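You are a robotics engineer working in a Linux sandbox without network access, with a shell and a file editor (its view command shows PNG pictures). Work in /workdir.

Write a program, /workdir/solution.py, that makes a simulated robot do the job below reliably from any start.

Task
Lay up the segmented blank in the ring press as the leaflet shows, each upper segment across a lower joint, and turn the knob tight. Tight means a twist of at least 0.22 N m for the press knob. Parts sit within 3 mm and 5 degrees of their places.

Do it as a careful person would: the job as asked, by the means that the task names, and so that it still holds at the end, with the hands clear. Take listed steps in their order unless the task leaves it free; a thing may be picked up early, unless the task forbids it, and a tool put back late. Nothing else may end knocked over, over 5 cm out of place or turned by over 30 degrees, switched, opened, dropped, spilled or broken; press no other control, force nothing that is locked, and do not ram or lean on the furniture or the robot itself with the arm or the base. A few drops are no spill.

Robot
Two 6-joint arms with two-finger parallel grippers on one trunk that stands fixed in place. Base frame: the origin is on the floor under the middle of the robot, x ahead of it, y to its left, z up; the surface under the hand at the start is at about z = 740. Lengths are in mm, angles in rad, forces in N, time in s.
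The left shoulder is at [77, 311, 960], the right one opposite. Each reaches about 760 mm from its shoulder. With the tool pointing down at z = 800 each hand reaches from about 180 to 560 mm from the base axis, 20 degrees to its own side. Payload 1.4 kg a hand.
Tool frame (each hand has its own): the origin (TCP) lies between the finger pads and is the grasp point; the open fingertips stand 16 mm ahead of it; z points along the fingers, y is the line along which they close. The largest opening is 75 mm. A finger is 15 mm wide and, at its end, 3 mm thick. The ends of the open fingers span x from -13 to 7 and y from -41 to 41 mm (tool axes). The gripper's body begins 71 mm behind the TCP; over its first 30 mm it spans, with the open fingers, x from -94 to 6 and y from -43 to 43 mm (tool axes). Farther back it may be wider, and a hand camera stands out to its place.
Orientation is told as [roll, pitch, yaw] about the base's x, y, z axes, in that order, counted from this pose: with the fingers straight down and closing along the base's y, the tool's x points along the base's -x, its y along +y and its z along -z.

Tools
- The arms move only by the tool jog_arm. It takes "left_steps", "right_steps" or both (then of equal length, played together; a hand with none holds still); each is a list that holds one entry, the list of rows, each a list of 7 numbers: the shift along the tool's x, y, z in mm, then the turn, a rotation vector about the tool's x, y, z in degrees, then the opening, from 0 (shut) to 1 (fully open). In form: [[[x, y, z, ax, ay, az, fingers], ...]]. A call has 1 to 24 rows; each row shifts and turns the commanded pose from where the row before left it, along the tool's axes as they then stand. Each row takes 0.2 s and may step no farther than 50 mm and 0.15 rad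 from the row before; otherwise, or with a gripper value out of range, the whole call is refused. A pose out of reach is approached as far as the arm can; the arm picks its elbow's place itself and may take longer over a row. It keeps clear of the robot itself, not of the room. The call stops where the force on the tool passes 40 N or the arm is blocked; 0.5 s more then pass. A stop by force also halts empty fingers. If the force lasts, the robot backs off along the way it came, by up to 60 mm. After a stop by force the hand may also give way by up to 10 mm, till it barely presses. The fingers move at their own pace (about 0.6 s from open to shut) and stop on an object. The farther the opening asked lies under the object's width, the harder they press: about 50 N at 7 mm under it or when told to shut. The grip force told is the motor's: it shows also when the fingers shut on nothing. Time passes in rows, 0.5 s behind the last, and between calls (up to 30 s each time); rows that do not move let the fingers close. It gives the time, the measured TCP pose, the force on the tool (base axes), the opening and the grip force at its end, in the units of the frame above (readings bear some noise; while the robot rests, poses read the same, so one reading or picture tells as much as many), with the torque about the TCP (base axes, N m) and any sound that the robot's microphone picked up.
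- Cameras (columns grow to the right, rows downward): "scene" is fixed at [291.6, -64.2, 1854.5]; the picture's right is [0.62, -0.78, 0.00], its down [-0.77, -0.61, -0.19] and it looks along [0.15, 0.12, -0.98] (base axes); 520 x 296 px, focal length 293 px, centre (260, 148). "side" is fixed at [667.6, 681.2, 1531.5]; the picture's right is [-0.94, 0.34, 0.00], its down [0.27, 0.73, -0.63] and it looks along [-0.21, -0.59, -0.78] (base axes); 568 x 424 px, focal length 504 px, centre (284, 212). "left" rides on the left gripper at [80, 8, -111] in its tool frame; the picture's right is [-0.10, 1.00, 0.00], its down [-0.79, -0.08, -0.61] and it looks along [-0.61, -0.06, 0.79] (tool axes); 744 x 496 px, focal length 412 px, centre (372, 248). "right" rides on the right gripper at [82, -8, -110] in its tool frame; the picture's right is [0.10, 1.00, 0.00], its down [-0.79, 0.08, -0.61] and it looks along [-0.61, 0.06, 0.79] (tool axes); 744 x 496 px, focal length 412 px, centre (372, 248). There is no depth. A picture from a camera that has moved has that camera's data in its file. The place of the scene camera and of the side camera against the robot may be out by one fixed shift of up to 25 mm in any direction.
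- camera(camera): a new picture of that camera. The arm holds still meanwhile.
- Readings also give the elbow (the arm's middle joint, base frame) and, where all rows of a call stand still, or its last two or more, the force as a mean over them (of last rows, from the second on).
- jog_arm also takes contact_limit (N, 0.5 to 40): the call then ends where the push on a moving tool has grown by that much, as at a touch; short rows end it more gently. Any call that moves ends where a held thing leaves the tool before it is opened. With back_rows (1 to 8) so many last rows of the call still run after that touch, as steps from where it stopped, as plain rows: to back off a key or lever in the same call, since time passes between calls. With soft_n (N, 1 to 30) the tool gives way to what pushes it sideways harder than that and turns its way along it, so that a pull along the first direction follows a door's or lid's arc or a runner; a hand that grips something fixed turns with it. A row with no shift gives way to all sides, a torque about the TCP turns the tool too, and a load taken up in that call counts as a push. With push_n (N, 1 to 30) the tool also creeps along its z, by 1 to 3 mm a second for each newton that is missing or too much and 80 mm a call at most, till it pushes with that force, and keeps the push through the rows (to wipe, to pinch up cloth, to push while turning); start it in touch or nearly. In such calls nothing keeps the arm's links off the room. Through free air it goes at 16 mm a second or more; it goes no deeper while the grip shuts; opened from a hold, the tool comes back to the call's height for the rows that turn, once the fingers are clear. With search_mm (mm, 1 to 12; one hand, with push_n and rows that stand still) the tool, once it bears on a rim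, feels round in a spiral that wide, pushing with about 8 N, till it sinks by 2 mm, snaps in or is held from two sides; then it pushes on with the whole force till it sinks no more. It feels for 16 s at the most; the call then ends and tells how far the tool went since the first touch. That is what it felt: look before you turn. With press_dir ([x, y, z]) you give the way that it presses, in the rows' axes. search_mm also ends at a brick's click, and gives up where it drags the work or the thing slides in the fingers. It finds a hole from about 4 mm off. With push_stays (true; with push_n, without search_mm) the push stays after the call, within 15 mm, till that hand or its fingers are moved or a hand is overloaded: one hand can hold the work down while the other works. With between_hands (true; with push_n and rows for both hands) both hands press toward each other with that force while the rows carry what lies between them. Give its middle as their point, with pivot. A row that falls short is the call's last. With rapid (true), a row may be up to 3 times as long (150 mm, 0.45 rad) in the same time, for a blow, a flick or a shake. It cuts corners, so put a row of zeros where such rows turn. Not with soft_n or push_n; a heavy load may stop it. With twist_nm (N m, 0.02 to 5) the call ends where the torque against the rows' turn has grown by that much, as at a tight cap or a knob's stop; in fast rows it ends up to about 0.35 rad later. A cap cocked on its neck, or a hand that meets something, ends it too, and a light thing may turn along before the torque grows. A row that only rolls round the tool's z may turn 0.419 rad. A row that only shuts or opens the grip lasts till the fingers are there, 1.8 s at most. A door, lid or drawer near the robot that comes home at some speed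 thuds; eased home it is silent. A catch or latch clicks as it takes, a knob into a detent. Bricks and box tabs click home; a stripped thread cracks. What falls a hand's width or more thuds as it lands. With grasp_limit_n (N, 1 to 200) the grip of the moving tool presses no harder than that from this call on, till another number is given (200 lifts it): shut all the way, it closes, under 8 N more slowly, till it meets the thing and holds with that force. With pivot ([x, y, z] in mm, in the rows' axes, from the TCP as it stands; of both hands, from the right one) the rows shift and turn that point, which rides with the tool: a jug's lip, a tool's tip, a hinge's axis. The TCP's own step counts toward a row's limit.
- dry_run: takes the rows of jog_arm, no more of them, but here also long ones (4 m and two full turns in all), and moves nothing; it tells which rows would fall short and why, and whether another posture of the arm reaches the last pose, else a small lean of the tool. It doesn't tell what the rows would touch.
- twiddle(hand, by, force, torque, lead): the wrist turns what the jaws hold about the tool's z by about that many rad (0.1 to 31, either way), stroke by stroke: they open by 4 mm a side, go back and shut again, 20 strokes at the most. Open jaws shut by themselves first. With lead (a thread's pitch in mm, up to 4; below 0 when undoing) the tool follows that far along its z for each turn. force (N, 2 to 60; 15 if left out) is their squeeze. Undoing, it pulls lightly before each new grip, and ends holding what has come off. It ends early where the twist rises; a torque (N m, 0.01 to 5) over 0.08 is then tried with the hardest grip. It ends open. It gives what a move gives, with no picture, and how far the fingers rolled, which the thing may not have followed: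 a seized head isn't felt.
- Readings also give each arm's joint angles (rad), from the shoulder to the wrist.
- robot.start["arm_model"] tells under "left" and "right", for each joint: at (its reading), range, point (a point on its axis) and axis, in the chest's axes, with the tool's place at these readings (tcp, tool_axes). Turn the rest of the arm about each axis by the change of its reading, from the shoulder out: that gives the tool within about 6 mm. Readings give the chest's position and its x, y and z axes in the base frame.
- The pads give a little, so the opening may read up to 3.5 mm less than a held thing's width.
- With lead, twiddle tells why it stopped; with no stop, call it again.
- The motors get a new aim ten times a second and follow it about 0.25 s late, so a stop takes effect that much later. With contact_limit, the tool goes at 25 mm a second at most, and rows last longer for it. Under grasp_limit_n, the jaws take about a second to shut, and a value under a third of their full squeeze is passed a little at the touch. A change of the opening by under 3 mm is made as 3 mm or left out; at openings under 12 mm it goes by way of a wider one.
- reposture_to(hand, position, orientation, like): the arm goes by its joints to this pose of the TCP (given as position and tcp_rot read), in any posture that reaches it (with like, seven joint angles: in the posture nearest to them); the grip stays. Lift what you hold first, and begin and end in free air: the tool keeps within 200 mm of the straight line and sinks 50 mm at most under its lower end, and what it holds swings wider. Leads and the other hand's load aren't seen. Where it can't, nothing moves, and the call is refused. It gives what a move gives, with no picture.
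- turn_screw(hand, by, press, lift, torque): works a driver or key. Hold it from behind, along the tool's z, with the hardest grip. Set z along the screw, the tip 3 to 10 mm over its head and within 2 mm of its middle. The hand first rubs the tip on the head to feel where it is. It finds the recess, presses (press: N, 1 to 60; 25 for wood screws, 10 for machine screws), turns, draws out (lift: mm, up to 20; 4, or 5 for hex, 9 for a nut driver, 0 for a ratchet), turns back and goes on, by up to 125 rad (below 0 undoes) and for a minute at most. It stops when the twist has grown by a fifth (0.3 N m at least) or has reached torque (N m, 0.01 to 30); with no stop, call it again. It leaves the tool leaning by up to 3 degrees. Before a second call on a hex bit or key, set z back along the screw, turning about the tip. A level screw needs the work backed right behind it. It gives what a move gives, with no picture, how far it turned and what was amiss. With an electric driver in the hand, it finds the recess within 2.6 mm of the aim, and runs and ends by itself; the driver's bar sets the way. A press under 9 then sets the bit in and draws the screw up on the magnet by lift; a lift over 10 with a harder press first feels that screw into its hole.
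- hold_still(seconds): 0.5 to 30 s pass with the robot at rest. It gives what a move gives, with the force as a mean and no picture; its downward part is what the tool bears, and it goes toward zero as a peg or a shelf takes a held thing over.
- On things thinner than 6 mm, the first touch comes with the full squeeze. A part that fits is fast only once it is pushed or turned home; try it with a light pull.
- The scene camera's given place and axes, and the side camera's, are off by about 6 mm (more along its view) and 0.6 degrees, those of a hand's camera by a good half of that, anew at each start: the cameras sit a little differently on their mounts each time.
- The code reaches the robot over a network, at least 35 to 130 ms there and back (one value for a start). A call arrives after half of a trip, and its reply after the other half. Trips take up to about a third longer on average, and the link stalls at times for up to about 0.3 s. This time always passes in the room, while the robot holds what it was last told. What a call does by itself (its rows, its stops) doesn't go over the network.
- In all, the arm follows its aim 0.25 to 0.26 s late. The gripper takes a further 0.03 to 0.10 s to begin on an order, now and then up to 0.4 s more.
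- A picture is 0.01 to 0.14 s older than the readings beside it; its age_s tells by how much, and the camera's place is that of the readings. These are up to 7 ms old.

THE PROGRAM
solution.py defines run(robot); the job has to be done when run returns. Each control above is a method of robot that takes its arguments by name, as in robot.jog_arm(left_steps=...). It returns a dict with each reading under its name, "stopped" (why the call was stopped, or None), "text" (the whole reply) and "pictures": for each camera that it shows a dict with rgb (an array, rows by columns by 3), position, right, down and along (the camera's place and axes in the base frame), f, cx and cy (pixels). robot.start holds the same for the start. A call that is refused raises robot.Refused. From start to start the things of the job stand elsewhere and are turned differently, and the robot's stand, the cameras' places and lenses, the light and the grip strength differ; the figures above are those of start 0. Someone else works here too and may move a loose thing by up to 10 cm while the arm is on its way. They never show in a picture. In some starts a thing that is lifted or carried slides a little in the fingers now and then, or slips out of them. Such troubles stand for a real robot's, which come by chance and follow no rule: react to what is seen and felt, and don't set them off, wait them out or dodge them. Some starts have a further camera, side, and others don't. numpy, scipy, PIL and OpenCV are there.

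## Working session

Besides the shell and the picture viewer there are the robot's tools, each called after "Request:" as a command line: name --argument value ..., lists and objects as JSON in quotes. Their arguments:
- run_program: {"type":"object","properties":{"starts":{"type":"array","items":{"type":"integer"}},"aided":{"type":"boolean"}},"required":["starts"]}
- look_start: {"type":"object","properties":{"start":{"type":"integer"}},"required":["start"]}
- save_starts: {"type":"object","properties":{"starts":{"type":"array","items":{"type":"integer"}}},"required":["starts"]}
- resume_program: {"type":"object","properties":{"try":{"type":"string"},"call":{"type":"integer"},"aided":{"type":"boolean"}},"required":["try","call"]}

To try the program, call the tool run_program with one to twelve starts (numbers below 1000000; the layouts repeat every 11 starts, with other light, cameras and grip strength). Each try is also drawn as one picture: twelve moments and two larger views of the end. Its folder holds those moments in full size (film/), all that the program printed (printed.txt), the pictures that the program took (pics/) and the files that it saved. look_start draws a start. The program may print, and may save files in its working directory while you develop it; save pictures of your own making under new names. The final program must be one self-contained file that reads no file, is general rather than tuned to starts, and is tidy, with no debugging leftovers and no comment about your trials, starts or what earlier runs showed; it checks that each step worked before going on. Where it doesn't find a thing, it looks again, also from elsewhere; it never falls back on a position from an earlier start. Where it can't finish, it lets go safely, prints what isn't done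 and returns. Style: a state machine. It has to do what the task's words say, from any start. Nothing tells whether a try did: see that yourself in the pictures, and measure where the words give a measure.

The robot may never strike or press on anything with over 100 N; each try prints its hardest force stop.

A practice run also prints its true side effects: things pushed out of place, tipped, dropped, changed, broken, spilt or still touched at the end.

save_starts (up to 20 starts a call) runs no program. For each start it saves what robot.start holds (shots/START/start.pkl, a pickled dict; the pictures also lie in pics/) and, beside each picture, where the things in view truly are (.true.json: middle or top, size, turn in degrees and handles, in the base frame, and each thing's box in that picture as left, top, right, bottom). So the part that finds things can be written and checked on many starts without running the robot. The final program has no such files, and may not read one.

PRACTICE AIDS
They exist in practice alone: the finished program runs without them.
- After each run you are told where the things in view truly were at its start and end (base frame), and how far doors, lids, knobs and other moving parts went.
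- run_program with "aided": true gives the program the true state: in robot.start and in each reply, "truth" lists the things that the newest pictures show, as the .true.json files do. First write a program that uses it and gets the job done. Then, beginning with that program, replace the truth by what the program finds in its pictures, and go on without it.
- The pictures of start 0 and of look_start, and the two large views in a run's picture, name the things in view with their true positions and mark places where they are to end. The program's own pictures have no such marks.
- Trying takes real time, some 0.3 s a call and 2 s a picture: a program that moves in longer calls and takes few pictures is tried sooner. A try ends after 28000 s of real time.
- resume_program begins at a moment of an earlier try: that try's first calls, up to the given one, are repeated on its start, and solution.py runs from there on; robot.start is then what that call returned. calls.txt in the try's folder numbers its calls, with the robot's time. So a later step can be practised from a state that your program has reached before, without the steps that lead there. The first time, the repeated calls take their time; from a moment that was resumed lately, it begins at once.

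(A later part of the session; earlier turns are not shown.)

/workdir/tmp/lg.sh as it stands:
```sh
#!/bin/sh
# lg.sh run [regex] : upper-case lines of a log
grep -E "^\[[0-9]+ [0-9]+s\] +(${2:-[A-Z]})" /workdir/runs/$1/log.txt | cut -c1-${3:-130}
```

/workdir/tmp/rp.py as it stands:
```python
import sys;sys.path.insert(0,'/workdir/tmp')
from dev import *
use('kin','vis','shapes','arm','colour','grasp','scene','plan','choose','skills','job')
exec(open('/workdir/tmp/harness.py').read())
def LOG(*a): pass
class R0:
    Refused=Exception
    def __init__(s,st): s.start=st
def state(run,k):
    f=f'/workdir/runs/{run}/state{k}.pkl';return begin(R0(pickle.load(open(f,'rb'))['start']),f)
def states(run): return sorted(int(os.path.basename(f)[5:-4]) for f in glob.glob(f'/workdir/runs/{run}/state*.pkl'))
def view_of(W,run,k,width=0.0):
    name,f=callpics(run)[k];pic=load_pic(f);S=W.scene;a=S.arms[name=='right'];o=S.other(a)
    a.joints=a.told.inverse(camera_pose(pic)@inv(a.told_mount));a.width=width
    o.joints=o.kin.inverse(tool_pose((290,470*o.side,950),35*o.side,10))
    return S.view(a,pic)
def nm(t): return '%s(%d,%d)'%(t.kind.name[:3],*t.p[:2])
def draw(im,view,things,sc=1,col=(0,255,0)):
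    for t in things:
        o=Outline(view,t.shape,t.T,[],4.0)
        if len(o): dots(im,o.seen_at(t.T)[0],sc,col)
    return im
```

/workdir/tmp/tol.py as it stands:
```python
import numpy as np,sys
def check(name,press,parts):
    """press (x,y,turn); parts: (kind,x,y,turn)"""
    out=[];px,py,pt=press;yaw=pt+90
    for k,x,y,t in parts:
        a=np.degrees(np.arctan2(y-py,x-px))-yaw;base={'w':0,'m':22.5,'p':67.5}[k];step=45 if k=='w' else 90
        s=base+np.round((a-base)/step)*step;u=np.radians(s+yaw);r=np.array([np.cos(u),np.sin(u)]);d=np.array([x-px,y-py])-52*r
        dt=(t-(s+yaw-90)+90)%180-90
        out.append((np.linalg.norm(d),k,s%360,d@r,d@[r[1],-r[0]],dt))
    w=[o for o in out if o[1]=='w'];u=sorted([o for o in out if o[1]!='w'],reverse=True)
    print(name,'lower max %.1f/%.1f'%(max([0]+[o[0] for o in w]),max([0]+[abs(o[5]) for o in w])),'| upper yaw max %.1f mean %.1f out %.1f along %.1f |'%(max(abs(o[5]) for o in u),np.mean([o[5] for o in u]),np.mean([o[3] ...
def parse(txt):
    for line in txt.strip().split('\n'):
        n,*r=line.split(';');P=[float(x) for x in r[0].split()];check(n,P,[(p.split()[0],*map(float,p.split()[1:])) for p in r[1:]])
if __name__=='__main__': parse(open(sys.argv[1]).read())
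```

```bash
cd /workdir && cat src/choose.py; cat tmp/harness.py; cat tmp/res.py
```

```text
# --------------------------------------------------------------------------- choosing how to do a step

def best_checked(scores, check, most=400):
    """The index of the best score, and that score, once each is multiplied by its costly check."""
    best = (None, 0.0)
    for i in np.argsort(-scores, axis=None)[:most]:
        if scores.flat[i] <= best[1]:
            break
        index = np.unravel_index(i, scores.shape)
        best = max(best, (index, scores.flat[i] * check(*index)), key=lambda entry: entry[1])
    return best


class Transfer:
    """A thing to be taken by an arm with one of its grasps, and either its seat or its stance on the table."""

    def __init__(self, thing, arm=None, grasp=None, seat=None, T=None):
        self.thing, self.arm, self.grasp, self.seat, self.T = thing, arm, grasp, seat, T
        self.grasps, self.origin, self.in_stance = thing.grasps, thing.stance, thing.in_stance


class Planner:
    """Finds arms, grasps and places that are within reach and clear of everything."""
    LEAST, HOOK_STROKE = 0.22, np.array([-75.0, 0, 0])

    def __init__(self, scene):
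        self.scene, self.arms = scene, scene.arms
        self.random = np.random.default_rng(0)

    def whim(self, thing, shape):
        """Factors for scores that bring other ways to the fore once a thing has given trouble."""
        return 1 - min(0.15 * thing.failures, 0.6) * self.random.random(shape)

    def press_room(self, arm, press, layers=4):
        """The room around the press and its lowest layers, were it to stand at that pose."""
        scene = self.scene
        around = [(PRESS.solids, press, 0)] + [(t.shape.solids, press @ t.seat.T, 0) for t in scene.laid if t.seat.layer < layers]
        return Room(scene, arm, [scene.press, *(t for t in scene.things if norm(t.p - press[:3, 3]) < 125 or t.seat)], around)

    def seat_ratings(self, arm, seat, press):
        """For each grasp, how well the arm lays a part with it, the press standing at that pose."""
        room, grasps = self.press_room(arm, press), seat.kind.grasps
        if seat.kind.shape is not SEGMENT:
            rating = np.minimum(room.rate(press @ seat.T, grasps), room.reach(press @ seat.near(up=seat.travel) @ grasps.T))
            return np.tile(rating.reshape(-1, len(TILTS)).max(0), len(rating) // len(TILTS))
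        tools = press @ np.array([seat.near(out=out, up=3) for out in (9 if seat.layer else 6, 0)])[:, None] @ grasps.T
        rating = np.minimum(room.rate(press @ seat.near(up=3), grasps), room.reach(tools[0]))
        rating[(grasps.width != WIDE) & bool(seat.layer)] = 0.0
        for g in np.flatnonzero(rating):
            rating[g] = min(rating[g], *(room.space(T, grasps.width[g]) for T in tools[:1 + seat.layer, g]))
        return rating

    def ways_to_lay(self, seats, press):
        """The ratings by arm, seat and grasp; for the upper ring, which needs a fine hand, only the better ones count."""
        ratings = np.array([[self.seat_ratings(arm, seat, press) for seat in seats] for arm in self.arms])
        return ratings * (ratings >= 0.72 * ratings.max((0, 2), keepdims=True)) if seats[0].layer == 1 else ratings

    def direct(self, things, seats):
        """The easiest transfer of one of the things straight to one of the seats, or None."""
        grasps = seats[0].kind.grasps
        puts = self.ways_to_lay(seats, self.scene.press.T)
        picks = np.array([[Room(self.scene, arm).rate(t.stance, grasps) for t in things] for arm in self.arms])
        both = np.minimum(puts[:, None], picks[:, :, None])
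        merits = np.array([grasps.merit * self.whim(t, len(grasps.T)) / (1 + t.failures) for t in things])
        scores = np.where(both > self.LEAST, both * merits[:, None], 0.0)
        a, t, s, g = np.unravel_index(scores.argmax(), scores.shape)
        return Transfer(things[t], self.arms[a], g, seat=seats[s]) if scores.any() else None

    def best_turn(self, arm, seat):
        """The turn (degrees) of a round part about the rod with which the arm that holds it works best."""
        turns = np.arange(0, 360, 5)
        room, press = Room(self.scene, arm), self.scene.press.T
        tools = np.array([press @ turned(seat.near(up=up), turns) @ inv(arm.in_hand) for up in (0, seat.travel + LIFT)])
        scores = arm.ease(arm.kin.inverse(tools)).min(0) - 0.1 * np.abs(arm.kin.inverse(tools[0])[:, 4]) / DEG
        index, _ = best_checked(np.nan_to_num(scores), lambda n: room.space(tools[0, n], arm.width + SPARE))
        if index is None:
            raise Trouble(f"the {seat.kind.name} is held in a way that does not reach the rod")
        return turns[index]

    def swing(self, arm, G, highest):
        """The range of turns (degrees, clockwise) for a stroke at the knob with the tool at G in its frame, and its ease."""
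        seat, turns = LEAFLET[-1][0], np.arange(0, 360, 5)
        tools = np.array([self.scene.press.T @ turned(seat.near(up=up), turns) @ G for up in (0, highest)])
        ease = arm.ease(arm.kin.inverse(tools)).min(0)
        ease[self.press_room(arm, self.scene.press.T, 3).clearance(tools[0], KNOB_OPENING) < 2] = 0.0
        for length in (120, 90, 60, 40):
            worst = np.min([np.roll(ease, k) for k in range(length // 5 + 1)], 0)
            if worst.max() > 10:
                return turns[worst.argmax()], length, worst.max()
        return 0, 0, 0.0

    def knob_stroke(self):
        """The arm, the tool's pose in the knob's frame, and the start and length of the best stroke."""
        strokes = [(arm, G, *self.swing(arm, G, LIFT)) for arm in self.arms for G in KNOB_GRASPS.T[:len(TILTS)]]
        return max(strokes, key=lambda s: s[3] + min(s[4], 22) - tilt_of(s[1]) / DEG / 4)[:4]

    def prop(self, arm, G, start, length):
        """A pose in which the other hand's shut fingers rest on the plate, clear of the arm's strokes; or None."""
        scene, helper, plate = self.scene, self.scene.other(arm), self.scene.the(TOP_PLATE)
        knob = scene.press.T @ LEAFLET[-1][0].T
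        strokes = [body for turn in np.linspace(start + 12, start - length, 6) for up in (0, LIFT)
                   for body in whole_hand(arm.side, lifted(turned(knob, turn), up) @ G, KNOB_OPENING)]
        room = Room(scene, helper, [plate], strokes)
        line = math.degrees(math.atan2(*(scene.press.p - helper.kin.base)[1::-1]))
        hands = np.array([tool_pose((0, 0, 0), line - helper.side * turn, tilt, spin) for turn in (0, 20, 40)
                          for tilt in (35, 45, 55) for spin in (0, -45, 45, -90, 90)])
        tips = apply(hands, [(x, y, 16.5) for x in (-6.5, 6.5) for y in (-3, 3)])
        lowest = tips[np.arange(len(hands)), tips[..., 2].argmin(1)]
        tools = (shift(plate.p + circle(54, 18, PLATE_THICK)[:, None] - lowest) @ hands).reshape(-1, 4, 4)
        index, _ = best_checked(room.reach(tools), lambda n: np.clip(
            room.clearance(np.array([lifted(tools[n], up) for up in (14, 50)]), 0.0).min() / 18, 0, 1), 800)
        return index and tools[index[0]]

    def free_spots(self, thing, press):
        """Flat places with room for the thing and for fingers around it."""
        scene, radius = self.scene, thing.shape.radius
        spots = np.mgrid[300:650:22, -350:351:28, 0:1].reshape(3, -1).T + [0, scene.home[1, 3], 0]
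        free = scene.on_mat(spots, radius + 6)
        if thing.kind.material != "pale":
            free |= ~scene.on_mat(spots, -radius - 14)
        keep_off = [(T[:3, 3], 125) for T in (scene.press.T, press)]
        for centre, room in keep_off + [(t.p, t.shape.radius + 12) for t in scene.loose if t is not thing]:
            free &= norm((spots - centre)[:, :2]) > radius + room
        return spots[free] + np.outer(scene.ground(spots[free]), UP)

    @staticmethod
    def put_manner(transfer, way):
        """The stance in which a thing is put on the ground, level or rolled either way, and its pose once it is let go."""
        def grounded(T, own):
            return lifted(T, -apply(T @ own, transfer.thing.shape.corners)[:, 2].min())

        rest = pose(about(0, way * 90 * DEG)) @ transfer.in_stance
        rest = rest @ pose(about(1, math.pi * (rest[2, 2] < -0.8)))
        return grounded(pose(about(0, way * 57 * DEG)), transfer.in_stance), grounded(rest, np.eye(4))

    def staging(self, thing, seats, press, begun=None):
        """A transfer of the thing to a free spot from where it gets to one of the seats, or None.

        With a transfer that is begun, its arm and grasp are kept.
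        """
        scene, transfer = self.scene, begun or Transfer(thing)
        grasps, flat = transfer.grasps, thing.kind.grasps
        places = pose(about(2, np.arange(0, 360, 15) * DEG)[:, None], self.free_spots(thing, press)).reshape(-1, 4, 4)
        manners = [self.put_manner(transfer, way) for way in ((0,) if grasps is flat else (0, 1, -1))]
        poses, rests = (np.concatenate([places @ manner[i] for manner in manners]) for i in (0, 1))
        rooms = [Room(scene, arm, [thing], [(FULL_PRESS, press, 0)]) for arm in self.arms]
        firsts, onward = [], []
        for room in rooms:
            if begun is None:
                picks = Room(scene, room.arm).rate(thing.stance, grasps) * grasps.merit * self.whim(thing, len(grasps.T))
                firsts += [(room, g, picks[g]) for g in np.argsort(-picks)[:4] if picks[g] > 0.08]
            elif begun.arm is room.arm:
                firsts += [(room, begun.grasp, 1.0)]
        if not firsts or not len(poses):
            return None
        for room, puts in zip(rooms, self.ways_to_lay(seats, press).max(1) * flat.merit):
            onward += [(room, g, np.minimum(room.reach(rests @ flat.T[g]), puts[g])) for g in np.argsort(-puts)[:10]]
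        onward_ratings = np.array([step[2] for step in onward]) * (rests[:, 2, 2] > 0.8)
        nearness = 1 - norm(poses[:, :3, 3] - thing.p) / 2500 - norm(poses[:, :3, 3] - press[:3, 3]) / 2500
        scores = np.array([room.reach(poses @ grasps.T[g]) * rating for room, g, rating in firsts]) * nearness
        scores *= (0.03 + 0.1 * (rests[:, 2, 2] > 0.8) + onward_ratings.max(0)) * self.whim(thing, len(poses))

        def check(i, n):
            room, g, _ = firsts[i]
            space = room.space(poses[n] @ grasps.T[g], grasps.width[g] + (SPARE if poses[n, 2, 2] > 0.8 else TIPPING_SPARE - 2))
            room, g, ratings = onward[onward_ratings[:, n].argmax()]
            return min(space, room.space(rests[n] @ flat.T[g], flat.opening[g])) if ratings[n] and space else space

        index, _ = best_checked(scores, check)
        if index is None:
            return None
        room, transfer.grasp, _ = firsts[index[0]]
        transfer.arm, transfer.seat, transfer.T = room.arm, None, poses[index[1]]
        return transfer

    def handiness(self, thing, pull=(0, 0, 0)):
        """How well the thing, shifted by the pull, could be taken once the press is full."""
        grasps, best = thing.grasps, 0.0
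        tools = shift(pull) @ thing.stance @ grasps.T
        for arm in self.arms:
            room = Room(self.scene, arm, [thing], [(FULL_PRESS, self.scene.press.T, 0)])
            best = max(best, best_checked(room.reach(tools), lambda g: room.space(tools[g], grasps.opening[g]))[1])
        return best

    def press_ease(self, poses):
        """For each pose of the press, how easily (degrees from the joints' limits) the hardest open seat is reached."""
        scene, grasps = self.scene, SEGMENT_GRASPS
        worst = np.full(len(poses), 30.0)
        for seat in scene.open_seats(sum(LEAFLET[:5], [])):
            best = np.full(len(poses), -30.0)
            for arm in self.arms:
                room = Room(scene, arm, scene.things)
                tools = seat.near(out=4, up=3) @ grasps.T
                usable = (grasps.width == WIDE) | (seat is LEAFLET[0][0])
                usable[usable] = [room.space(scene.press.T @ tools[g], grasps.opening[g]) > 0.6 for g in np.flatnonzero(usable)]
                eases = [arm.ease(arm.kin.inverse(lifted(poses[:, None] @ tools[usable], up))) for up in (0, LIFT)]
                best = np.maximum(best, np.minimum(*eases).max(1, initial=-30.0))
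            worst = np.minimum(worst, best)
        return worst

    def working_pose(self):
        """Where the press should stand: with every seat in easy reach, and not far from where it is."""
        scene = self.scene
        steps = np.concatenate([circle(length, 24, 0) for length in (30, 45, 60, 72, 85, 100, 130, 170)])
        turns = np.array([0, -7, 7, -14, 14])
        poses = pose(about(2, yaw_of(scene.given) + turns * DEG)[:, None], scene.press.p + steps).reshape(-1, 4, 4)
        effort = np.repeat(np.abs(turns), len(steps)) / 3.5 + np.tile(norm(steps), len(turns)) / 12
        fit = scene.on_mat(poses[:, :3, 3], 62)
        poses, effort = poses[fit], effort[fit]
        ease = np.minimum(*(self.press_ease(turned(poses, turn)) for turn in (-3, 3)))
        return poses[(np.minimum(ease, 22) - effort - [0.7 * len(self.blockers(T)) for T in poses]).argmax()]

    def blockers(self, goal):
        """The loose things in the way of the press to the goal."""
        path = np.linspace(self.scene.press.p[:2], goal[:2, 3], 5)
        gaps = [norm(apply(t.T, t.shape.corners)[:, None, :2] - path).min(0) for t in self.scene.loose]
        return [t for t, gap in zip(self.scene.loose, gaps) if gap.min() < min(106, gap[0] - 1)]

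    def rod_grasp(self, goal):
        """The transfer with which the press is best drawn to the goal, or None."""
        scene, grasps = self.scene, ROD_GRASPS
        rooms = [Room(scene, arm) for arm in self.arms]
        ahead = [Room(scene, arm, [scene.press, *scene.laid]) for arm in self.arms]
        scores = np.array([np.minimum(room.reach(scene.press.T @ grasps.T), room.reach(goal @ grasps.T)) for room in rooms])
        index, _ = best_checked(scores * grasps.merit * self.whim(scene.press, scores.shape), lambda a, g: min(
            rooms[a].space(scene.press.T @ grasps.T[g], 30.0), ahead[a].space(goal @ grasps.T[g], 30.0)))
        return index and Transfer(scene.press, self.arms[index[0]], index[1], T=goal)

    def hook(self, plate, thing):
        """A transfer of the plate to where it hangs upright behind the thing, to draw it in; or None."""
        scene, back = self.scene, apply(thing.T, thing.shape.corners)[:, 0].max()
        T = pose(about(1, -80 * DEG), (back + 6, thing.p[1], MAT_Z + 8)) @ shift((PLATE_RADIUS, 0, -PLATE_THICK))
        best = (0.08, None)
        for arm in self.arms:
            room = Room(scene, arm, [plate])
            draws = np.minimum(*(room.rate(at, PLATE_GRASPS) for at in (T, shift(self.HOOK_STROKE) @ T))).reshape(-1, len(TILTS))
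            scores = np.minimum(Room(scene, arm).rate(plate.stance, PLATE_GRASPS).reshape(draws.shape), draws.max(0))
            scores *= self.whim(thing, scores.shape)
            heading, tilt = np.unravel_index(scores.argmax(), scores.shape)
            if scores.max() > best[0]:
                turn = (draws[:, tilt].argmax() - heading) * 360 / len(draws)
                best = (scores.max(), Transfer(plate, arm, scores.argmax(), T=turned(T, turn)))
        return best[1]

    def pulls(self, thing):
        """Shifts that would make the thing handier, with their gains."""
        scene = self.scene
        pulls = np.concatenate([circle(length, 16, 0) for length in (30, 50, 75)])
        now, then = (np.min([norm((p - arm.kin.base)[..., :2]) for arm in self.arms], 0) for p in (thing.p, thing.p + pulls))
        gains = np.array([self.handiness(thing, pull) for pull in pulls]) + 0.4 * np.clip((now - then) / 75, 0, 1) + 0.02
        gains *= np.where(thing.upright & (scene.on_mat(thing.p + pulls, 12) != scene.on_mat(thing.p)), 0.4, 1.0)
        room, outline = Room(scene, self.arms[0], [thing]), at_height(apply(thing.T, thing.shape.dots), MAT_Z + 8)
        for i, pull in enumerate(pulls):
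            gaps = room.gaps(outline + np.linspace(0.2 * pull, 1.1 * pull, 6)[:, None])
            gains[i] *= np.clip(gaps.min() / 5, 0.05, 1) * (1 - norm(pull) / 300) * scene.on_table(thing.p + 1.3 * pull)
        return pulls, gains * self.whim(thing, len(gains))

    def rake(self, thing):
        """An arm, a pose of its shut fingers behind the thing's top and their stroke from there; or None.

        Only steep fingers draw a thing up on to the mat.
        """
        scene, dots = self.scene, apply(thing.T, thing.shape.dots)
        top = dots[dots[:, 2] > dots[:, 2].max() - 12]
        level, middle = top[:, 2].max(), apply(thing.T, thing.shape.middle * UP)
        manners = np.array(list(itertools.product((0, -20, 20, -40, 40), (0, 20, 35, 45, 52, 58, 63),
                                                  (0, -45, 45, -70, 70, -90, 90, -105, 105))))
        steep, backs = manners[:, 1] + np.abs(manners[:, 2]) / 7 < 50, np.array([4, 9, 15, 22])
        beyond = scene.off_mat(middle) - (thing.shape is PLATE) * (PLATE_RADIUS - 15)
        pulls, gains = self.pulls(thing)
        best = (0.0,)
        for arm in self.arms:
            line = math.degrees(math.atan2(*(middle - arm.kin.base)[1::-1]))
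            hands = np.array([tool_pose((0, 0, 0), line + turn, tilt, spin) for turn, tilt, spin in manners])
            lowest = apply(hands, [(x, y, 16) for x in (-6.5, 6.5) for y in (-3, 3)])[..., 2].min(1)
            touch = apply(hands, [(0, 0, 16)])[:, 0]
            touch -= hands[:, :3, 2] * np.maximum((touch[:, 2] - lowest - 7 * thing.upright) / hands[:, 2, 2], 0)[:, None]
            hands = shift(np.c_[middle[:2] - touch[:, :2], level - 11 - lowest]) @ hands
            with_it, without = Room(scene, arm), Room(scene, arm, [thing])
            for pull, gain in sorted(zip(pulls, gains), key=lambda entry: -entry[1]):
                if gain < max(best[0], 0.01):
                    break
                way = unit(pull)
                behind = ((middle - top) @ way).max()
                starts = shift(-np.outer(behind + 3 + backs, way))[:, None] @ hands
                ends = shift(pull - (behind + 5) * way) @ hands
                scores = np.minimum(with_it.reach(starts), without.reach(ends)) * (1 - manners[:, 1] / 250) * gain
                scores *= (1 - backs[:, None] / 100) * self.whim(thing, scores.shape)
                if beyond > 0 and scene.off_mat(middle + pull) < min(scene.off_mat(middle) - 8, 14):
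                    scores *= steep
                index, score = best_checked(np.where(scores > best[0], scores, 0.0), lambda b, n: min(
                    with_it.space(starts[b, n], 0.0, 4.0), without.space(ends[n], 0.0, 4.0),
                    without.space((starts[b, n] + ends[n]) / 2, 0.0, 4.0)), 250)
                if score > best[0]:
                    best = (score, arm, starts[index], (ends[index[1]] - starts[index])[:3, 3])
        return best[1:] or None


# ---- dev harness
import pickle, os, time, re
np.set_printoptions(precision=1, suppress=True, linewidth=200)
class Rec:
    def __init__(s, robot): s.r = robot; s.start = robot.start; s.Refused = robot.Refused; s.n = 0; s.t = robot.start['time']; s.truth = None; s.reply = robot.start
    def __getattr__(s, name):
        def call(**kw):
            s.n += 1; r = getattr(s.r, name)(**kw); s.t = r.get('time', s.t); s.truth = r.get('truth', s.truth)
            if name != 'camera': s.reply = r
            m = re.search(r'[^\n]{0,40}(sound|hear|thud|click|crack|microphone)[^\n]{0,60}', str(r.get('text', '')), re.I)
            if m: LOG('SOUND', m.group(0))
            return r
        return call
SEATS = [None] + sum(LEAFLET, [])
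REC = None; VERB = 1; OUT = None; NPIC = [0]
def LOG(tag, *a):
    if len(a) == 3 and isinstance(a[0], View):
        view, thing, fit = a
        if getattr(view, 'im', None) is None: view.im = np.ascontiguousarray(cv2.resize(view.smooth[:, :, ::-1].astype(np.uint8), None, fx=1.5, fy=1.5)); view.k = REC.n
        o = Outline(view, thing.shape, fit.T, [] if tag == 'held' else REC.W.scene.bodies(thing), 5.0)
        for p in (o.seen_at(fit.T)[0] if len(o) else []): cv2.circle(view.im, tuple(int(((x + .5) * 1.5 - .5) * 16) for x in p), 12, (0, 255, 0) if tag != 'press' else (255, 0, 255), -1, cv2.LINE_AA, 4)
        cv2.imwrite(f'v{view.k:04d}.jpg', view.im[::-1, ::-1])
        d = difference(thing.T, fit.T); d[3:] /= DEG
        txt = f'{tag} q{fit.quality:.2f} s{fit.seen:.2f} d{d}'
    else:
        txt = tag + ' ' + ' '.join(str(np.r_[x[:3], x[3:] / DEG]) if isinstance(x, np.ndarray) and x.shape == (6,) else '%.2f' % x if isinstance(x, float) else str(x) for x in a)
    line = f'[{REC.n} {REC.t:.0f}s] {txt}'
    open('log.txt', 'a').write(line + '\n')
    if tag in PRINTED: print(line)
def save(W, J=None):
    S = W.scene
    arms = [{k: v for k, v in a.__dict__.items() if k not in ('robot', 'kin', 'told', 'held')} | dict(held=S.things.index(a.held) if a.held else None) for a in S.arms]
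    extra = {k: v for k, v in S.__dict__.items() if isinstance(v, (np.ndarray, float, int))}
    pickle.dump(dict(arms=arms, press=S.press.T, extra=extra, things=[(t.kind.name, t.T, t.trust, SEATS.index(t.seat)) for t in S.things], job=J and dict(inspected=[k.name for k in J.inspected], searches=J.searches, spot=J.spot, pf=S.press.failures, f=[t.failures for t in S.things]), busy=[S.arms.index(a) for a in W.busy], n=REC.n, start=REC.first), open(f'state{REC.n}.pkl', 'wb'))
    LOG('saved', REC.n)
def begin(robot, resume=None):
    global REC
    REC = Rec(robot); REC.first = {k: v for k, v in robot.start.items()}
    if resume:
        D = pickle.load(open(resume, 'rb')); REC.start = REC.first = D['start']; REC.n = D['n']
    REC.W = W = Worker(REC); S = W.scene
    if resume:
        kinds = {k.name: k for k in PARTS}; S.press = Thing(RING_PRESS, D['press']); S.__dict__.update(D['extra'])
        for k, T, trust, st in D['things']: S.things.append(Thing(kinds[k], T, trust)); S.things[-1].seat = SEATS[st]
        for a, d in zip(S.arms, D['arms']):
            a.__dict__.update(d); a.set_errors(a.errors); a.held = None if d['held'] is None else S.things[d['held']]
        W.busy = [S.arms[i] for i in D['busy']]; W.saved = D.get('job')
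    return W
LIMIT = [1400, 14]
def STOP(J):
    if REC.n > LIMIT[0] or open('log.txt').read().count('TROUBLE') > LIMIT[1]: print('dev limit'); return True
    return False
PRINTED = ('TROUBLE', 'REFUSED', 'LOST')
def PROBE(*a): pass
def job_of(W):
    J = Job(W); d = getattr(W, 'saved', None)
    if d:
        J.inspected = {k for k in PARTS if k.name in d['inspected']}; J.searches = d['searches']; J.spot = d['spot']; W.scene.press.failures = d['pf']
        for t, f in zip(W.scene.things, d['f']): t.failures = f
    return J
RESUME = None
def run(robot):
    W = begin(robot, RESUME); J = job_of(W)
    if RESUME: return J.run(J.choose)
    for a in W.scene.arms: a.mount = find_mount(a, robot.start['pictures'][a.name]).T
    J.run(J.calibrate)
_tap = Arm.tap
def tap_logged(a, steps, learn=True):
    q, T = a.q, a.T; _tap(a, steps, learn)
    open('taps.txt', 'a').write(' '.join('%.3f' % x for x in [REC.n, a.side, learn, a.held is not None, *(q / DEG), *(steps / DEG), *((a.q - q) / DEG), *(a.T - T)[:3, 3]]) + '\n')
Arm.tap = tap_logged
RESUME='/workdir/runs/044_start63/state865.pkl'
def run(robot):
    W = begin(robot, RESUME); J = job_of(W); S = W.scene
    global PRINTED; PRINTED += ('KNOB', 'KNOB rise', 'state', 'TWIST', 'hold')
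    J.inspected = set(PARTS)
    state = J.choose
    while state.__name__ != 'start_knob':
        LOG('state', state.__name__); state = state()
    arm = J.transfer.arm; land = arm.land; line = arm.line; seen = []
    def land2(*a):
        land(*a)
        if not seen: W.look_at(S.other(arm), S.press.p + 85 * UP, 220, 0, 65, alone=False); seen.append(1)
        else: S.look(S.other(arm))
        print('pic', REC.n)
    arm.land = land2
    tk = W.turn_knob
    def tk2(*a, **k):
        r = tk(*a, **k); S.look(S.other(arm)); S.look(arm); print('pic', REC.n, REC.reply['left_wrist_force']); return r
    W.turn_knob = tk2
    lg = W.let_go
    def lg2(*a):
        print('force', REC.reply['left_wrist_force']); S.look(S.other(arm)); lg(*a); S.look(S.other(arm)); print('pic', REC.n)
    W.let_go = lg2
    state(); S.look(S.other(arm)); print('pic', REC.n)
```

```bash
cd /workdir/tmp && cat tol4.py; python3 tol4.py; python3 tol.py end044.txt; python3 tol.py end033.txt
```

```text
from rp import *
ang={9:22.5,10:112.5,11:202.5,12:292.5,13:67.5,14:157.5,15:247.5,16:337.5}
for run,fn in (('033','end033.txt'),('044','end044.txt')):
  for line in open(fn).read().strip().split('\n'):
    n,*r=line.split(';');px,py,pt=map(float,r[0].split());yaw=pt+90;R=f'{run}_start{n}'
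    L=open(f'../runs/{R}/log.txt').read().split('\n');I={}
    for l in L:
        m=re.search(r'insp (\d+) \[([^\]]*)\]',l)
        if m: I[int(m[1])]=np.array(m[2].split(),float)
    rows=[]
    for p in r[1:]:
        k,x,y,t=p.split();x,y,t=float(x),float(y),float(t)
        if k=='w': continue
        a=np.degrees(np.arctan2(y-py,x-px))-yaw;base={'m':22.5,'p':67.5}[k]
        s=(base+np.round((a-base)/90)*90)%360;i=[j for j in ang if ang[j]==s][0];u=np.radians(s+yaw);rad=np.array([np.cos(u),np.sin(u)]);al=np.array([rad[1],-rad[0]]);d=np.array([x-px,y-py])-52*rad
        rows.append((s,rad,al,np.array([d@al,d@rad])-I[i][:2]))
    rows.sort(key=lambda r:r[0])
    A=np.concatenate([[[*r[2],1],[*r[1],0]] for r in rows]);b=np.concatenate([r[3] for r in rows]);x=np.linalg.lstsq(A,b,rcond=None)[0]
    k=int([l for l in L if 'state tighten' in l][0][1:].split()[0]);W=state(R,k);P=Planner(W.scene);arm,G,st,ln=P.knob_stroke();pr=P.prop(arm,G,st,ln)
    tip=apply(pr,(0,0,16))-W.scene.press.p
    kn=[np.array(re.findall(r'\[([^\]]*)\]',l)[1].split(),float)[:2] for l in L if ' STROKE [' in l]; pp=[np.array(re.findall(r'\[([^\]]*)\]',l)[3].split(),float) for l in L if ' STROKE [' in l]
    print(n,arm.name[0],'tilt%d'%round(tilt_of(G)/DEG),'finger@%4d z'%round(math.degrees(math.atan2(tip[1],tip[0]))),pr[:2,2].round(1),'shift',x[:2].round(1),'cw %.1f res %.1f'%(x[2],(b-A@x).std()),'along',np.array([r[3][0] for r in rows]).round(1),'press',(pp[-1]-pp[0]).round(1) if pp else '')
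35 l tilt20 finger@-105 z [0.4 0.7] shift [ 1.2 -0.1] cw 1.0 res 0.9 along [ 1.7  4.2  1.9 -0.4  1.2 -0.4  0.8 -0.8] press [-1.4 -2.1]
36 l tilt20 finger@-107 z [0.4 0.7] shift [ 0.5 -0.5] cw 1.1 res 0.5 along [1.1 1.3 0.3 0.4 0.5 2.1 1.1] press [-1.5 -3.5]
37 l tilt27 finger@-107 z [0.1 0.8] shift [ 0.4 -1.2] cw 1.2 res 0.6 along [ 2.3  3.3  0.5 -0.1 -0.8  1.6  2.6] press [ 0.1 -0.9]
38 r tilt39 finger@  53 z [ 0.2 -0.7] shift [-0.3  0.3] cw -0.9 res 0.5 along [-0.8 -1.3 -0.9 -1.5 -0.  -0.3 -1.2] press [ 0.2 -0.3]
39 l tilt33 finger@ -42 z [0.2 0.8] shift [-0.2 -0.9] cw 0.7 res 0.4 along [ 2.   1.3  0.1 -0.1  0.1  1.3  1.1] press [-0.5 -0.3]
40 r tilt33 finger@  55 z [ 0.2 -0.8] shift [-0.2  0.2] cw 0.6 res 0.4 along [ 0.4 -0.5 -0.2  0.9  1.   1.1  0.5  1.1] press [-1.3  0.2]
42 l tilt33 finger@-126 z [0.2 0.8] shift [ 0.1 -1. ] cw 0.8 res 0.5 along [ 1.6  1.6  0.6  0.5 -0.2 -1.   0.5  2.6] press [-5.8  1. ]
43 l tilt33 finger@ -54 z [0.1 0.7] shift [-0.1  0.9] cw 0.1 res 0.6 along [-0.5  0.8 -0.5  2.   0.7  0.2 -0.  -1.7] press [0.4 0.8]
44 l tilt33 finger@-107 z [0.2 0.8] shift [ 0.  -1.4] cw 0.4 res 0.7 along [ 1.2  0.5 -0.7  0.5 -1.6 -1.   1.   3.2] press [-0.5 -1.5]
45 r tilt27 finger@ 107 z [ 0.2 -0.8] shift [-0.3  1.3] cw 0.3 res 0.4 along [-1.2 -0.3  0.7  1.4  1.5  1.3 -0.3 -0.8] press [ 1.4 -2.4]
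53 l tilt33 finger@ -85 z [0.2 0.8] shift [-1.8  0.3] cw 1.8 res 0.6 along [ 0.3  0.4 -0.6  1.6  2.7  4.5  3.3  2.4] press [-1.  -1.3]
54 l tilt33 finger@ -54 z [0.1 0.7] shift [-0.9  0.6] cw 0.2 res 0.4 along [-0.8 -0.8 -0.9 -0.2  1.3  1.5  0. ] press [-1.2 -1.6]
55 l tilt33 finger@ -86 z [0.2 0.8] shift [-1.4 -0.8] cw 1.4 res 0.7 along [ 1.1  0.5 -1.5  1.2  2.4  3.6  3.8] press [ 1.4 -2.4]
56 r tilt33 finger@  75 z [ 0.2 -0.8] shift [-0.  -0.5] cw 0.5 res 0.6 along [ 0.9  0.1 -0.5 -0.4  1.9  0.4  1. ] press [-0.1 -1.8]
57 l tilt20 finger@-106 z [0.4 0.7] shift [-0.8  0.7] cw -0.6 res 0.5 along [-1.3 -2.1 -0.6  0.3  0.1 -0.5  0.5] press [-0.3 -1.6]
58 l tilt27 finger@-106 z [0.1 0.8] shift [ 1.1 -1.2] cw 0.4 res 0.7 along [ 2.3  1.1  1.3 -1.5 -1.8 -2.   1.6] press [0.1 2. ]
59 l tilt20 finger@-107 z [0.4 0.7] shift [-0.1 -0.2] cw 0.8 res 0.3 along [0.4 1.  0.2 1.  0.3 0.6 1.2 1.3] press [-1.1 -2.8]
60 r tilt33 finger@  76 z [ 0.2 -0.8] shift [-0.1 -0.8] cw -0.4 res 0.4 along [ 0.1 -1.2 -0.8 -1.5 -0.4 -0.3  1. ] press [ 0.5 -2.4]
62 r tilt33 finger@  75 z [ 0.2 -0.8] shift [-1.4  1.1] cw -0.1 res 0.6 along [-2.2 -1.2 -2.   1.4  2.   0.3  0.6] press [-0.1 -0.8]
63 r tilt33 finger@  55 z [ 0.1 -0.8] shift [-1.  -0.4] cw -1.1 res 0.6 along [-2.1 -2.1 -2.3 -2.9 -0.8  0.7  0.5  0.3] press 
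74 r tilt27 finger@ 127 z [ 0.1 -0.8] shift [ 0.3 -0. ] cw 0.5 res 0.4 along [ 0.9  0.5  1.  -0.   0.6 -0.1  0.7] press 
53 lower max 0.0/0.0 | upper yaw max 2.5 mean -0.9 out 0.2 along 1.0 | p247 4.0(o1.1 a3.8) m292 3.7(o-1.2 a3.5) m202 2.9(o1.4 a2.5)
54 lower max 0.0/0.0 | upper yaw max 1.5 mean -0.1 out 0.3 along -0.8 | m112 2.6(o2.1 a-1.6) p67 2.1(o-0.2 a-2.1) m22 1.4(o-0.1 a-1.4)
55 lower max 0.0/0.0 | upper yaw max 2.5 mean 0.2 out 0.6 along 1.4 | p337 4.1(o1.5 a3.9) p247 3.2(o0.9 a3.0) m292 3.2(o1.7 a2.7)
56 lower max 0.0/0.0 | upper yaw max 0.5 mean -0.1 out 0.8 along 0.2 | m22 2.2(o1.5 a1.6) p337 1.5(o1.3 a0.6) p247 1.5(o1.3 a0.6)
57 lower max 0.0/0.0 | upper yaw max 0.5 mean 0.4 out 0.1 along -1.1 | p67 2.2(o0.5 a-2.1) m112 2.0(o1.3 a-1.6) m22 1.7(o-0.9 a-1.4)
58 lower max 0.0/0.0 | upper yaw max 1.5 mean 0.6 out 1.2 along 0.2 | p247 3.6(o1.7 a-3.1) m292 3.1(o2.6 a-1.8) m22 2.3(o1.1 a2.0)
59 lower max 0.0/0.0 | upper yaw max 1.5 mean 0.6 out 0.6 along 0.8 | m112 2.2(o1.5 a1.6) p157 1.5(o-0.5 a1.4) p247 1.5(o1.3 a0.6)
60 lower max 0.0/0.0 | upper yaw max 2.5 mean 1.4 out 0.5 along -1.3 | p157 2.9(o1.4 a-2.5) m202 2.0(o0.4 a-1.9) p247 1.5(o0.9 a-1.2)
62 lower max 0.0/0.0 | upper yaw max 1.5 mean 0.1 out 0.3 along -1.2 | m22 3.3(o-0.6 a-3.2) p67 3.1(o1.8 a-2.5) m112 3.1(o2.2 a-2.2)
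63 lower max 0.0/0.0 | upper yaw max 2.5 mean 0.8 out 0.8 along -1.8 | p157 3.5(o0.4 a-3.4) m112 3.3(o0.7 a-3.3) m22 2.4(o0.3 a-2.4)
74 lower max 0.0/0.0 | upper yaw max 1.5 mean -0.4 out 0.6 along 0.1 | p67 2.1(o0.8 a2.0) p247 2.0(o1.8 a-0.7) m202 1.5(o-0.5 a-1.4)
35 lower max 2.2/1.0 | upper yaw max 1.5 mean -1.2 out 0.7 along 0.7 | p67 3.1(o1.1 a2.9) m22 3.0(o2.8 a1.0) m112 1.9(o-0.8 a1.7)
36 lower max 1.4/1.0 | upper yaw max 2.5 mean -1.4 out 0.7 along 1.2 | p157 2.3(o-0.2 a2.3) p337 2.3(o1.7 a1.6) m292 2.2(o1.5 a1.6)
37 lower max 1.3/1.0 | upper yaw max 3.5 mean -1.4 out 0.7 along 0.8 | m22 2.7(o1.1 a2.5) p67 2.3(o-0.2 a2.3) p337 2.3(o1.7 a1.6)
38 lower max 1.0/1.0 | upper yaw max 1.5 mean 0.2 out 0.4 along -0.6 | m112 2.0(o1.3 a-1.6) p157 1.5(o0.9 a-1.2) m202 1.1(o0.9 a-0.6)
39 lower max 1.2/0.0 | upper yaw max 2.5 mean -1.2 out 0.8 along 1.1 | p247 2.5(o1.6 a1.9) m202 1.8(o0.8 a1.6) p337 1.5(o0.3 a1.4)
40 lower max 1.1/0.0 | upper yaw max 1.5 mean -1.0 out 0.7 along 0.7 | m202 2.6(o1.7 a1.9) m112 1.5(o1.5 a-0.3) p247 1.5(o0.3 a1.4)
42 lower max 2.0/0.0 | upper yaw max 2.5 mean -1.0 out 1.0 along 0.5 | p67 2.3(o0.3 a2.3) p337 2.0(o1.8 a0.9) p157 1.9(o1.8 a-0.5)
43 lower max 1.3/0.0 | upper yaw max 1.5 mean 0.4 out 0.9 along -0.3 | p67 2.3(o2.1 a-1.0) m112 2.2(o2.1 a-0.6) p157 2.2(o1.8 a1.2)
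44 lower max 1.8/0.0 | upper yaw max 3.5 mean -1.1 out 0.7 along 0.9 | p337 2.9(o0.3 a2.9) m292 2.7(o2.2 a1.6) p247 2.2(o1.8 a1.2)
45 lower max 1.5/1.0 | upper yaw max 2.5 mean -0.5 out 1.0 along -0.7 | m22 2.8(o1.3 a-2.5) p67 2.7(o2.2 a-1.6) p337 2.7(o-0.4 a-2.6)
```

```bash
cd /workdir && for s in 53 55 58 62; do echo == $s; sh tmp/lg.sh 044_start$s 'STEADY|STROKE|again|TWIST|TIGHT|TROUBLE|LAID plate' 170 | tail -32; done
```

```text
== 53
[696 1066s] LAID plate [ 0.6 -0.3 -0.6  0.1 -0.  -6.6]
[716 1102s] STROKES left 33 25 120
[724 1123s] STEADY [-2.1 -0.6 -4.1] [2.9, 1.6, 9.4]
[733 1138s] STROKE [  0.7   0.8   5.3   0.1  -0.1 -32.1] 3 182 [ 0.1  1.4 -2.1] [499.4  46. ] 8.30
[739 1150s] STROKE [   1.     0.8    4.8    0.2    0.  -153. ] 2 304 [0.3 1.  0.1] [498.2  44.3] 8.10
[744 1161s] STROKE [ 1.   0.7  4.4 -0.1 -0.1 87.5] 2 427 [ 0.4 -0.6  0.9] [497.6  43.9] 8.80
[749 1172s] STROKE [  1.2   0.8   4.    0.1  -0.1 -34.8] 0 547 [ 0.8  0.2 -1. ] [498.2  44.6] 9.20
[754 1183s] STROKE [   1.4    0.8    3.5    0.2    0.  -152.1] 3 670 [-0.6  1.2 -0.4] [498.   44.5] 8.60
[759 1195s] STROKE [ 1.3  0.6  3.1 -0.  -0.1 83.9] -1 789 [ 0.2 -0.   0.2] [497.8  44.6] 9.40
[764 1206s] STROKE [  0.8   0.5   2.9   0.1  -0.1 -31.6] 3 912 [ 0.1  0.5 -0.6] [497.8  44.6] 9.00
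[769 1217s] STROKE [   1.1    0.6    2.4    0.2    0.  -153.7] 1 1034 [-0.1  0.9 -0.6] [497.8  44.4] 9.20
[774 1228s] STROKE [ 1.6  0.7  1.8 -0.1 -0.1 86.2] 1 1155 [-0.3  0.1 -0.3] [498.  45.] 8.90
[779 1239s] STROKE [  1.4   0.6   1.5   0.1  -0.1 -33.3] 2 1277 [ 0.4 -0.3 -1. ] [498.2  45. ] 9.90
[784 1250s] STROKE [   1.5    0.6    1.     0.2    0.  -153.5] 1 1398 [-0.  -0.4 -1.6] [498.4  45.6] 9.30
[789 1262s] STROKE [ 1.5  0.6  0.6 -0.1 -0.1 87.2] 2 1521 [-0.3 -0.2 -0.5] [497.8  44.7] 9.60
[794 1274s] STROKE [  1.6   0.7   0.2   0.1  -0.1 -33.8] 1 1642 [-1.1  0.5 -0.7] [497.8  44.6] 9.10
[800 1290s] STROKE [   1.1    0.4   -0.1    0.2    0.  -152.2] 3 1765 [ 0.6 -1.8 -1. ] [497.9  44.8] 8.90
[806 1307s] STROKE [ 1.5  0.6 -0.6 -0.  -0.1 84.5] -1 1884 [-0.4 -0.5 -0.1] [497.8  44.7] 9.20
[812 1324s] STROKE [  1.1   0.4  -0.7   0.1  -0.1 -33. ] 2 2006 [ 0.2 -0.3  0. ] [498.2  45.1] 9.00
[816 1336s] TWIST the left arm stopped: stopped in row 9 (left hand): the torque grew by the amount asked; the commanded pose is now the measured one [  6. -11.  -6.]
[817 1337s] TWIST the left arm stopped: stopped in row 4 (left hand): the torque grew by the amount asked; the commanded pose is now the measured one [19. -8.  9.]
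[817 1337s] again 0.11 37.10
[818 1339s] STROKE [   0.8    0.5   -0.7    0.2    0.  -152.5] 3 2048 [ 1.6  1.6 -0.8] [498.4  44.7] 0.20
[820 1345s] TIGHT 2048.09
== 55
[697 1151s] LAID plate [ 0.1 -0.  -0.5 -0.7  0.   1.5]
[723 1196s] STROKES left 33 25 120
[731 1216s] STEADY [-5.3  1.  -5.9] [4.7, -0.3, 8.3]
[739 1231s] STROKE [  0.6   0.8   5.2  -0.6  -0.7 -32.6] 2 182 [-1.4 -0.9  0.1] [485.3  18.3] 9.10
[746 1245s] STROKE [   0.8    0.8    4.8    0.4   -1.2 -154.9] 0 302 [-0.1  0.5 -0.3] [484.1  16.7] 8.70
[751 1256s] STROKE [ 0.8  0.7  4.3 -1.   0.2 88.3] 3 426 [0.8 0.2 0.6] [484.3  17.2] 8.80
[757 1269s] STROKE [  0.8   0.7   3.9  -0.6  -0.7 -34.6] 0 547 [-0.3 -0.5 -1.1] [484.3  17.5] 8.90
[762 1280s] STROKE [   0.7    0.7    3.5    0.4   -1.2 -152.7] 2 669 [ 0.1 -1.   1.7] [484.   16.8] 9.20
[767 1291s] STROKE [ 1.   0.8  3.  -1.   0.2 86.2] 1 790 [-1.6  0.1 -1.7] [484.   16.9] 8.90
[772 1303s] STROKE [  1.    0.7   2.6  -0.6  -0.7 -35.1] 0 910 [ 1.1 -0.9 -1. ] [484.3  17.5] 9.10
[777 1314s] STROKE [   1.     0.9    2.2    0.4   -1.2 -151.8] 3 1034 [-0.1 -1.1  0.8] [484.4  17.8] 8.60
[783 1327s] STROKE [ 1.1  0.7  1.8 -1.   0.2 84.3] -1 1153 [-0.9  1.2 -0.4] [484.2  17.7] 10.80
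[788 1338s] STROKE [  0.9   0.8   1.4  -0.6  -0.7 -30.8] 4 1277 [-1.2 -1.1 -1.5] [484.4  18. ] 9.70
[794 1350s] STROKE [   1.2    0.8    0.9    0.5   -1.2 -156.6] -2 1396 [-0.3 -0.8 -0.9] [484.2  17.7] 9.50
[800 1364s] STROKE [ 0.9  0.7  0.6 -1.   0.2 91.1] 6 1522 [-0.9 -0.  -0.7] [484.   17.5] 8.20
[805 1375s] STROKE [  0.9   0.7   0.2  -0.6  -0.7 -34.1] 1 1643 [ 0.   0.6 -0.3] [484.3  18.1] 9.10
[811 1391s] STROKE [   0.9    0.7   -0.3    0.4   -1.2 -153.6] 1 1764 [-0.8 -0.7 -0.9] [483.9  17.4] 8.50
[817 1407s] STROKE [ 0.9  0.7 -0.7 -1.   0.2 85.3] 0 1885 [-3.4 -0.3 -0.8] [484.2  17.9] 8.40
[823 1425s] STROKE [  0.9   0.7  -0.8  -0.6  -0.7 -33.5] 2 2006 [0.6 0.5 1.2] [483.9  17.6] 8.60
[827 1433s] TWIST the left arm stopped: stopped in row 3 (left hand): the torque grew by the amount asked; the commanded pose is now the measured one [  7.  -2. -10.]
[828 1441s] again 17.67 37.40
[830 1443s] STROKE [   0.7    0.5   -0.8    0.4   -1.2 -151.9] 3 2025 [ 3.9 -2.2 -2. ] [483.7  17.7] 9.10
[837 1457s] STROKE [   0.7    0.3   -0.7    0.6   -1.2 -168.9] -14 2131 [ 2.1 -0.5  1.8] [485.9  14.6] 9.30
[843 1469s] TWIST the left arm stopped: stopped in row 4 (left hand): the torque grew by the amount asked; the commanded pose is now the measured one [ -4.  -4. -15.]
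[844 1471s] TWIST the left arm stopped: stopped in row 5 (left hand): the torque grew by the amount asked; the commanded pose is now the measured one [ 8. -7.  4.]
[844 1471s] again 0.72 37.10
[845 1472s] STROKE [ 0.6  0.3 -0.7 -1.   0.  71.5] -13 2142 [ 1.7 -0.5  0.4] [486.7  15.9] 0.90
[847 1479s] TIGHT 2141.66
== 58
[358 672s] TROUBLE the walnut segment is not where it was
[396 738s] TROUBLE the walnut segment is not where it was
[840 1341s] LAID plate [-0.2 -0.5 -0.6  0.   0.   1.8]
[862 1382s] STROKES left 27 35 120
[870 1403s] STEADY [-3.1  1.7 -7.8] [-0.6, -0.6, 8.4]
[878 1417s] STROKE [  0.6   0.1   5.    0.   -0.2 -84.2] 1 181 [-1.1 -0.8 -1.7] [504.   82.6] 7.90
[884 1430s] STROKE [  0.5   0.1   4.5  -0.2   0.1 156.1] 1 302 [-1.2 -0.1 -2. ] [503.   80.7] 8.30
[889 1441s] STROKE [ 0.5 -0.   4.1 -0.2 -0.1 37.6] 3 425 [-1.2 -0.3  0.2] [502.9  80.9] 8.90
[894 1452s] STROKE [  0.4  -0.2   3.8   0.   -0.2 -84.7] 0 545 [-1.1 -0.2 -0.2] [503.3  80.9] 8.80
[899 1462s] STROKE [  0.6  -0.    3.2  -0.2   0.1 156.7] 2 667 [-0.7 -1.2 -1.1] [502.9  80.9] 8.80
[904 1473s] STROKE [ 0.4 -0.2  2.9 -0.2 -0.1 38.2] 3 790 [-0.3 -0.8 -0.5] [503.1  80.8] 9.30
[909 1484s] STROKE [  0.6  -0.1   2.4   0.   -0.2 -85.4] 0 909 [-0.8 -0.2 -0.6] [503.3  81. ] 8.60
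[914 1494s] STROKE [  0.6  -0.2   2.   -0.2   0.1 158.1] 3 1032 [-0.5  0.9 -0.5] [503.2  81.1] 8.70
[919 1505s] STROKE [ 0.7 -0.1  1.5 -0.1 -0.1 35.5] 1 1153 [-0.6 -0.2 -0.7] [503.2  81.2] 9.90
[924 1516s] STROKE [  0.7  -0.2   1.1   0.   -0.2 -82.2] 3 1276 [-0.8 -0.4 -0.3] [503.2  81.4] 7.80
[929 1527s] STROKE [  0.7  -0.2   0.7  -0.2   0.1 154.6] 0 1395 [-0.3 -0.2 -1. ] [503.1  81.1] 8.90
[934 1537s] STROKE [ 0.7 -0.2  0.3 -0.1 -0.1 37.1] 2 1518 [-1.5  1.  -1.7] [503.1  81.3] 7.80
[941 1551s] STROKE [  0.6  -0.3  -0.1   0.   -0.2 -83.3] 2 1640 [-2.1 -0.1 -1. ] [503.2  81.2] 9.40
[947 1566s] STROKE [  0.7  -0.2  -0.6  -0.2   0.1 157.4] 2 1762 [-1.2  0.7 -1.8] [503.2  81.5] 7.90
[952 1581s] STROKE [ 0.9 -0.2 -1.  -0.1 -0.1 33.7] -1 1881 [-0.6  0.1 -1.2] [503.1  81.3] 9.20
[959 1600s] STROKE [  0.5  -0.2  -1.1   0.   -0.2 -82.7] 2 2003 [-1.   0.8 -1.7] [503.2  81.2] 8.20
[963 1608s] TWIST the left arm stopped: stopped in row 4 (left hand): the torque grew by the amount asked; the commanded pose is now the measured one [  9.   3. -36.]
[964 1615s] again 15.41 36.10
[966 1617s] STROKE [  0.6   0.1  -1.2  -0.2   0.1 156.5] 1 2023 [ 1.2  2.9 -7. ] [503.5  81.4] 10.30
[971 1627s] TWIST the left arm stopped: stopped in row 5 (left hand): the torque grew by the amount asked; the commanded pose is now the measured one [ 11.  -8. -10.]
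[972 1628s] TWIST the left arm stopped: stopped in row 5 (left hand): the torque grew by the amount asked; the commanded pose is now the measured one [18.  0. -9.]
[972 1628s] again 0.28 37.50
[973 1630s] STROKE [  0.2   0.   -1.   -0.2   0.  136.8] -18 2034 [ 3.1 -0.3 -0.2] [504.1  84.6] -0.50
[975 1636s] TIGHT 2033.66
== 62
[257 453s] TROUBLE the walnut segment is not where it was
[777 1162s] LAID plate [ 0.4 -0.7 -0.5  0.1  0.   4.7]
[799 1199s] STROKES right 33 90 120
[806 1214s] STEADY [-0.6  3.  -4.1] [-1.1, 0.3, 7.8]
[817 1237s] STROKE [  0.8  -0.    5.5   0.1  -0.1 -68.5] -38 142 [0.7 0.1 0.2] [500.1 -40.1] 9.20
[823 1249s] STROKE [   0.8    0.2    5.2    0.3   -0.  -149. ] 1 263 [ 0.7 -0.3 -1.7] [501.4 -42.3] 9.20
[828 1260s] STROKE [ 0.9 -0.1  4.8 -0.1 -0.2 91.3] 1 384 [-0.4 -1.5 -1.5] [501.2 -42.1] 9.40
[835 1273s] STROKE [  0.8  -0.2   3.9   0.1  -0.2 -27.5] 2 507 [ 1.7 -0.6  0.2] [501.1 -41.7] 9.20
[840 1284s] STROKE [   0.8    0.2    3.9    0.3   -0.  -147.4] 3 629 [-0.1 -0.4 -0.5] [501.1 -41.9] 8.50
[845 1296s] STROKE [ 1.2  0.2  3.5 -0.1 -0.2 89.6] 0 749 [-0.5  0.1 -0.2] [501.3 -41.9] 9.10
[850 1306s] STROKE [  0.9   0.1   2.6   0.1  -0.2 -27.1] 3 872 [-1.1 -0.8 -0.6] [500.8 -41.2] 9.40
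[855 1318s] STROKE [   1.3   -0.1    2.8    0.3   -0.  -149.9] 0 992 [-1.3 -1.6 -3.5] [500.9 -41.4] 8.50
[860 1329s] STROKE [ 0.9 -0.3  2.4 -0.1 -0.2 93.5] 3 1115 [ 0.7  0.4 -1. ] [501.  -41.5] 9.00
[866 1341s] STROKE [  1.3  -0.2   1.9   0.1  -0.2 -31. ] -1 1234 [-0.9 -0.5 -0.3] [500.8 -41.3] 9.40
[871 1352s] STROKE [   1.     0.     0.8    0.3   -0.  -146.8] 3 1357 [-0.3  0.1 -0.9] [500.6 -41.4] 10.10
[876 1363s] STROKE [ 1.3 -0.2  1.1 -0.1 -0.2 89.4] -1 1477 [-0.4 -0.6 -2.1] [500.4 -41.3] 8.80
[882 1376s] STROKE [  1.1  -0.1   0.1   0.1  -0.2 -27.9] 2 1599 [-1.8 -0.7 -1.6] [500.9 -41.5] 8.70
[887 1387s] STROKE [   1.2    0.     0.2    0.3   -0.  -147.5] 2 1721 [-1.1 -0.5 -3.2] [500.4 -40.8] 9.70
[893 1402s] STROKE [ 1.2 -0.1 -0.7 -0.1 -0.2 91.4] 1 1843 [-1.1 -1.3 -2.2] [500.3 -41.1] 8.40
[900 1421s] STROKE [  1.5  -0.1  -0.4   0.1  -0.2 -31.3] -1 1962 [-1.  -1.4 -2.4] [500.6 -41.5] 8.60
[906 1433s] TWIST the right arm stopped: stopped in row 7 (right hand): the torque grew by the amount asked; the commanded pose is now the measured one [ 10.  10. -23.]
[907 1439s] again 17.10 36.70
[909 1442s] STROKE [   1.5    0.    -0.5    0.3   -0.  -147.9] 2 2004 [-0.1 -0.2 -0.9] [500.1 -40.8] 9.80
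[915 1455s] TWIST the right arm stopped: stopped in row 5 (right hand): the torque grew by the amount asked; the commanded pose is now the measured one [13. -3. -3.]
[916 1456s] TWIST the right arm stopped: stopped in row 4 (right hand): the torque grew by the amount asked; the commanded pose is now the measured one [24.  1.  9.]
[916 1456s] again 0.30 36.30
[917 1458s] STROKE [  0.9  -0.5  -0.4  -0.3  -0.1 171.4] -39 2021 [ 1.1 -0.4  0.5] [500.  -40.9] 0.30
[919 1464s] TIGHT 2020.66
```

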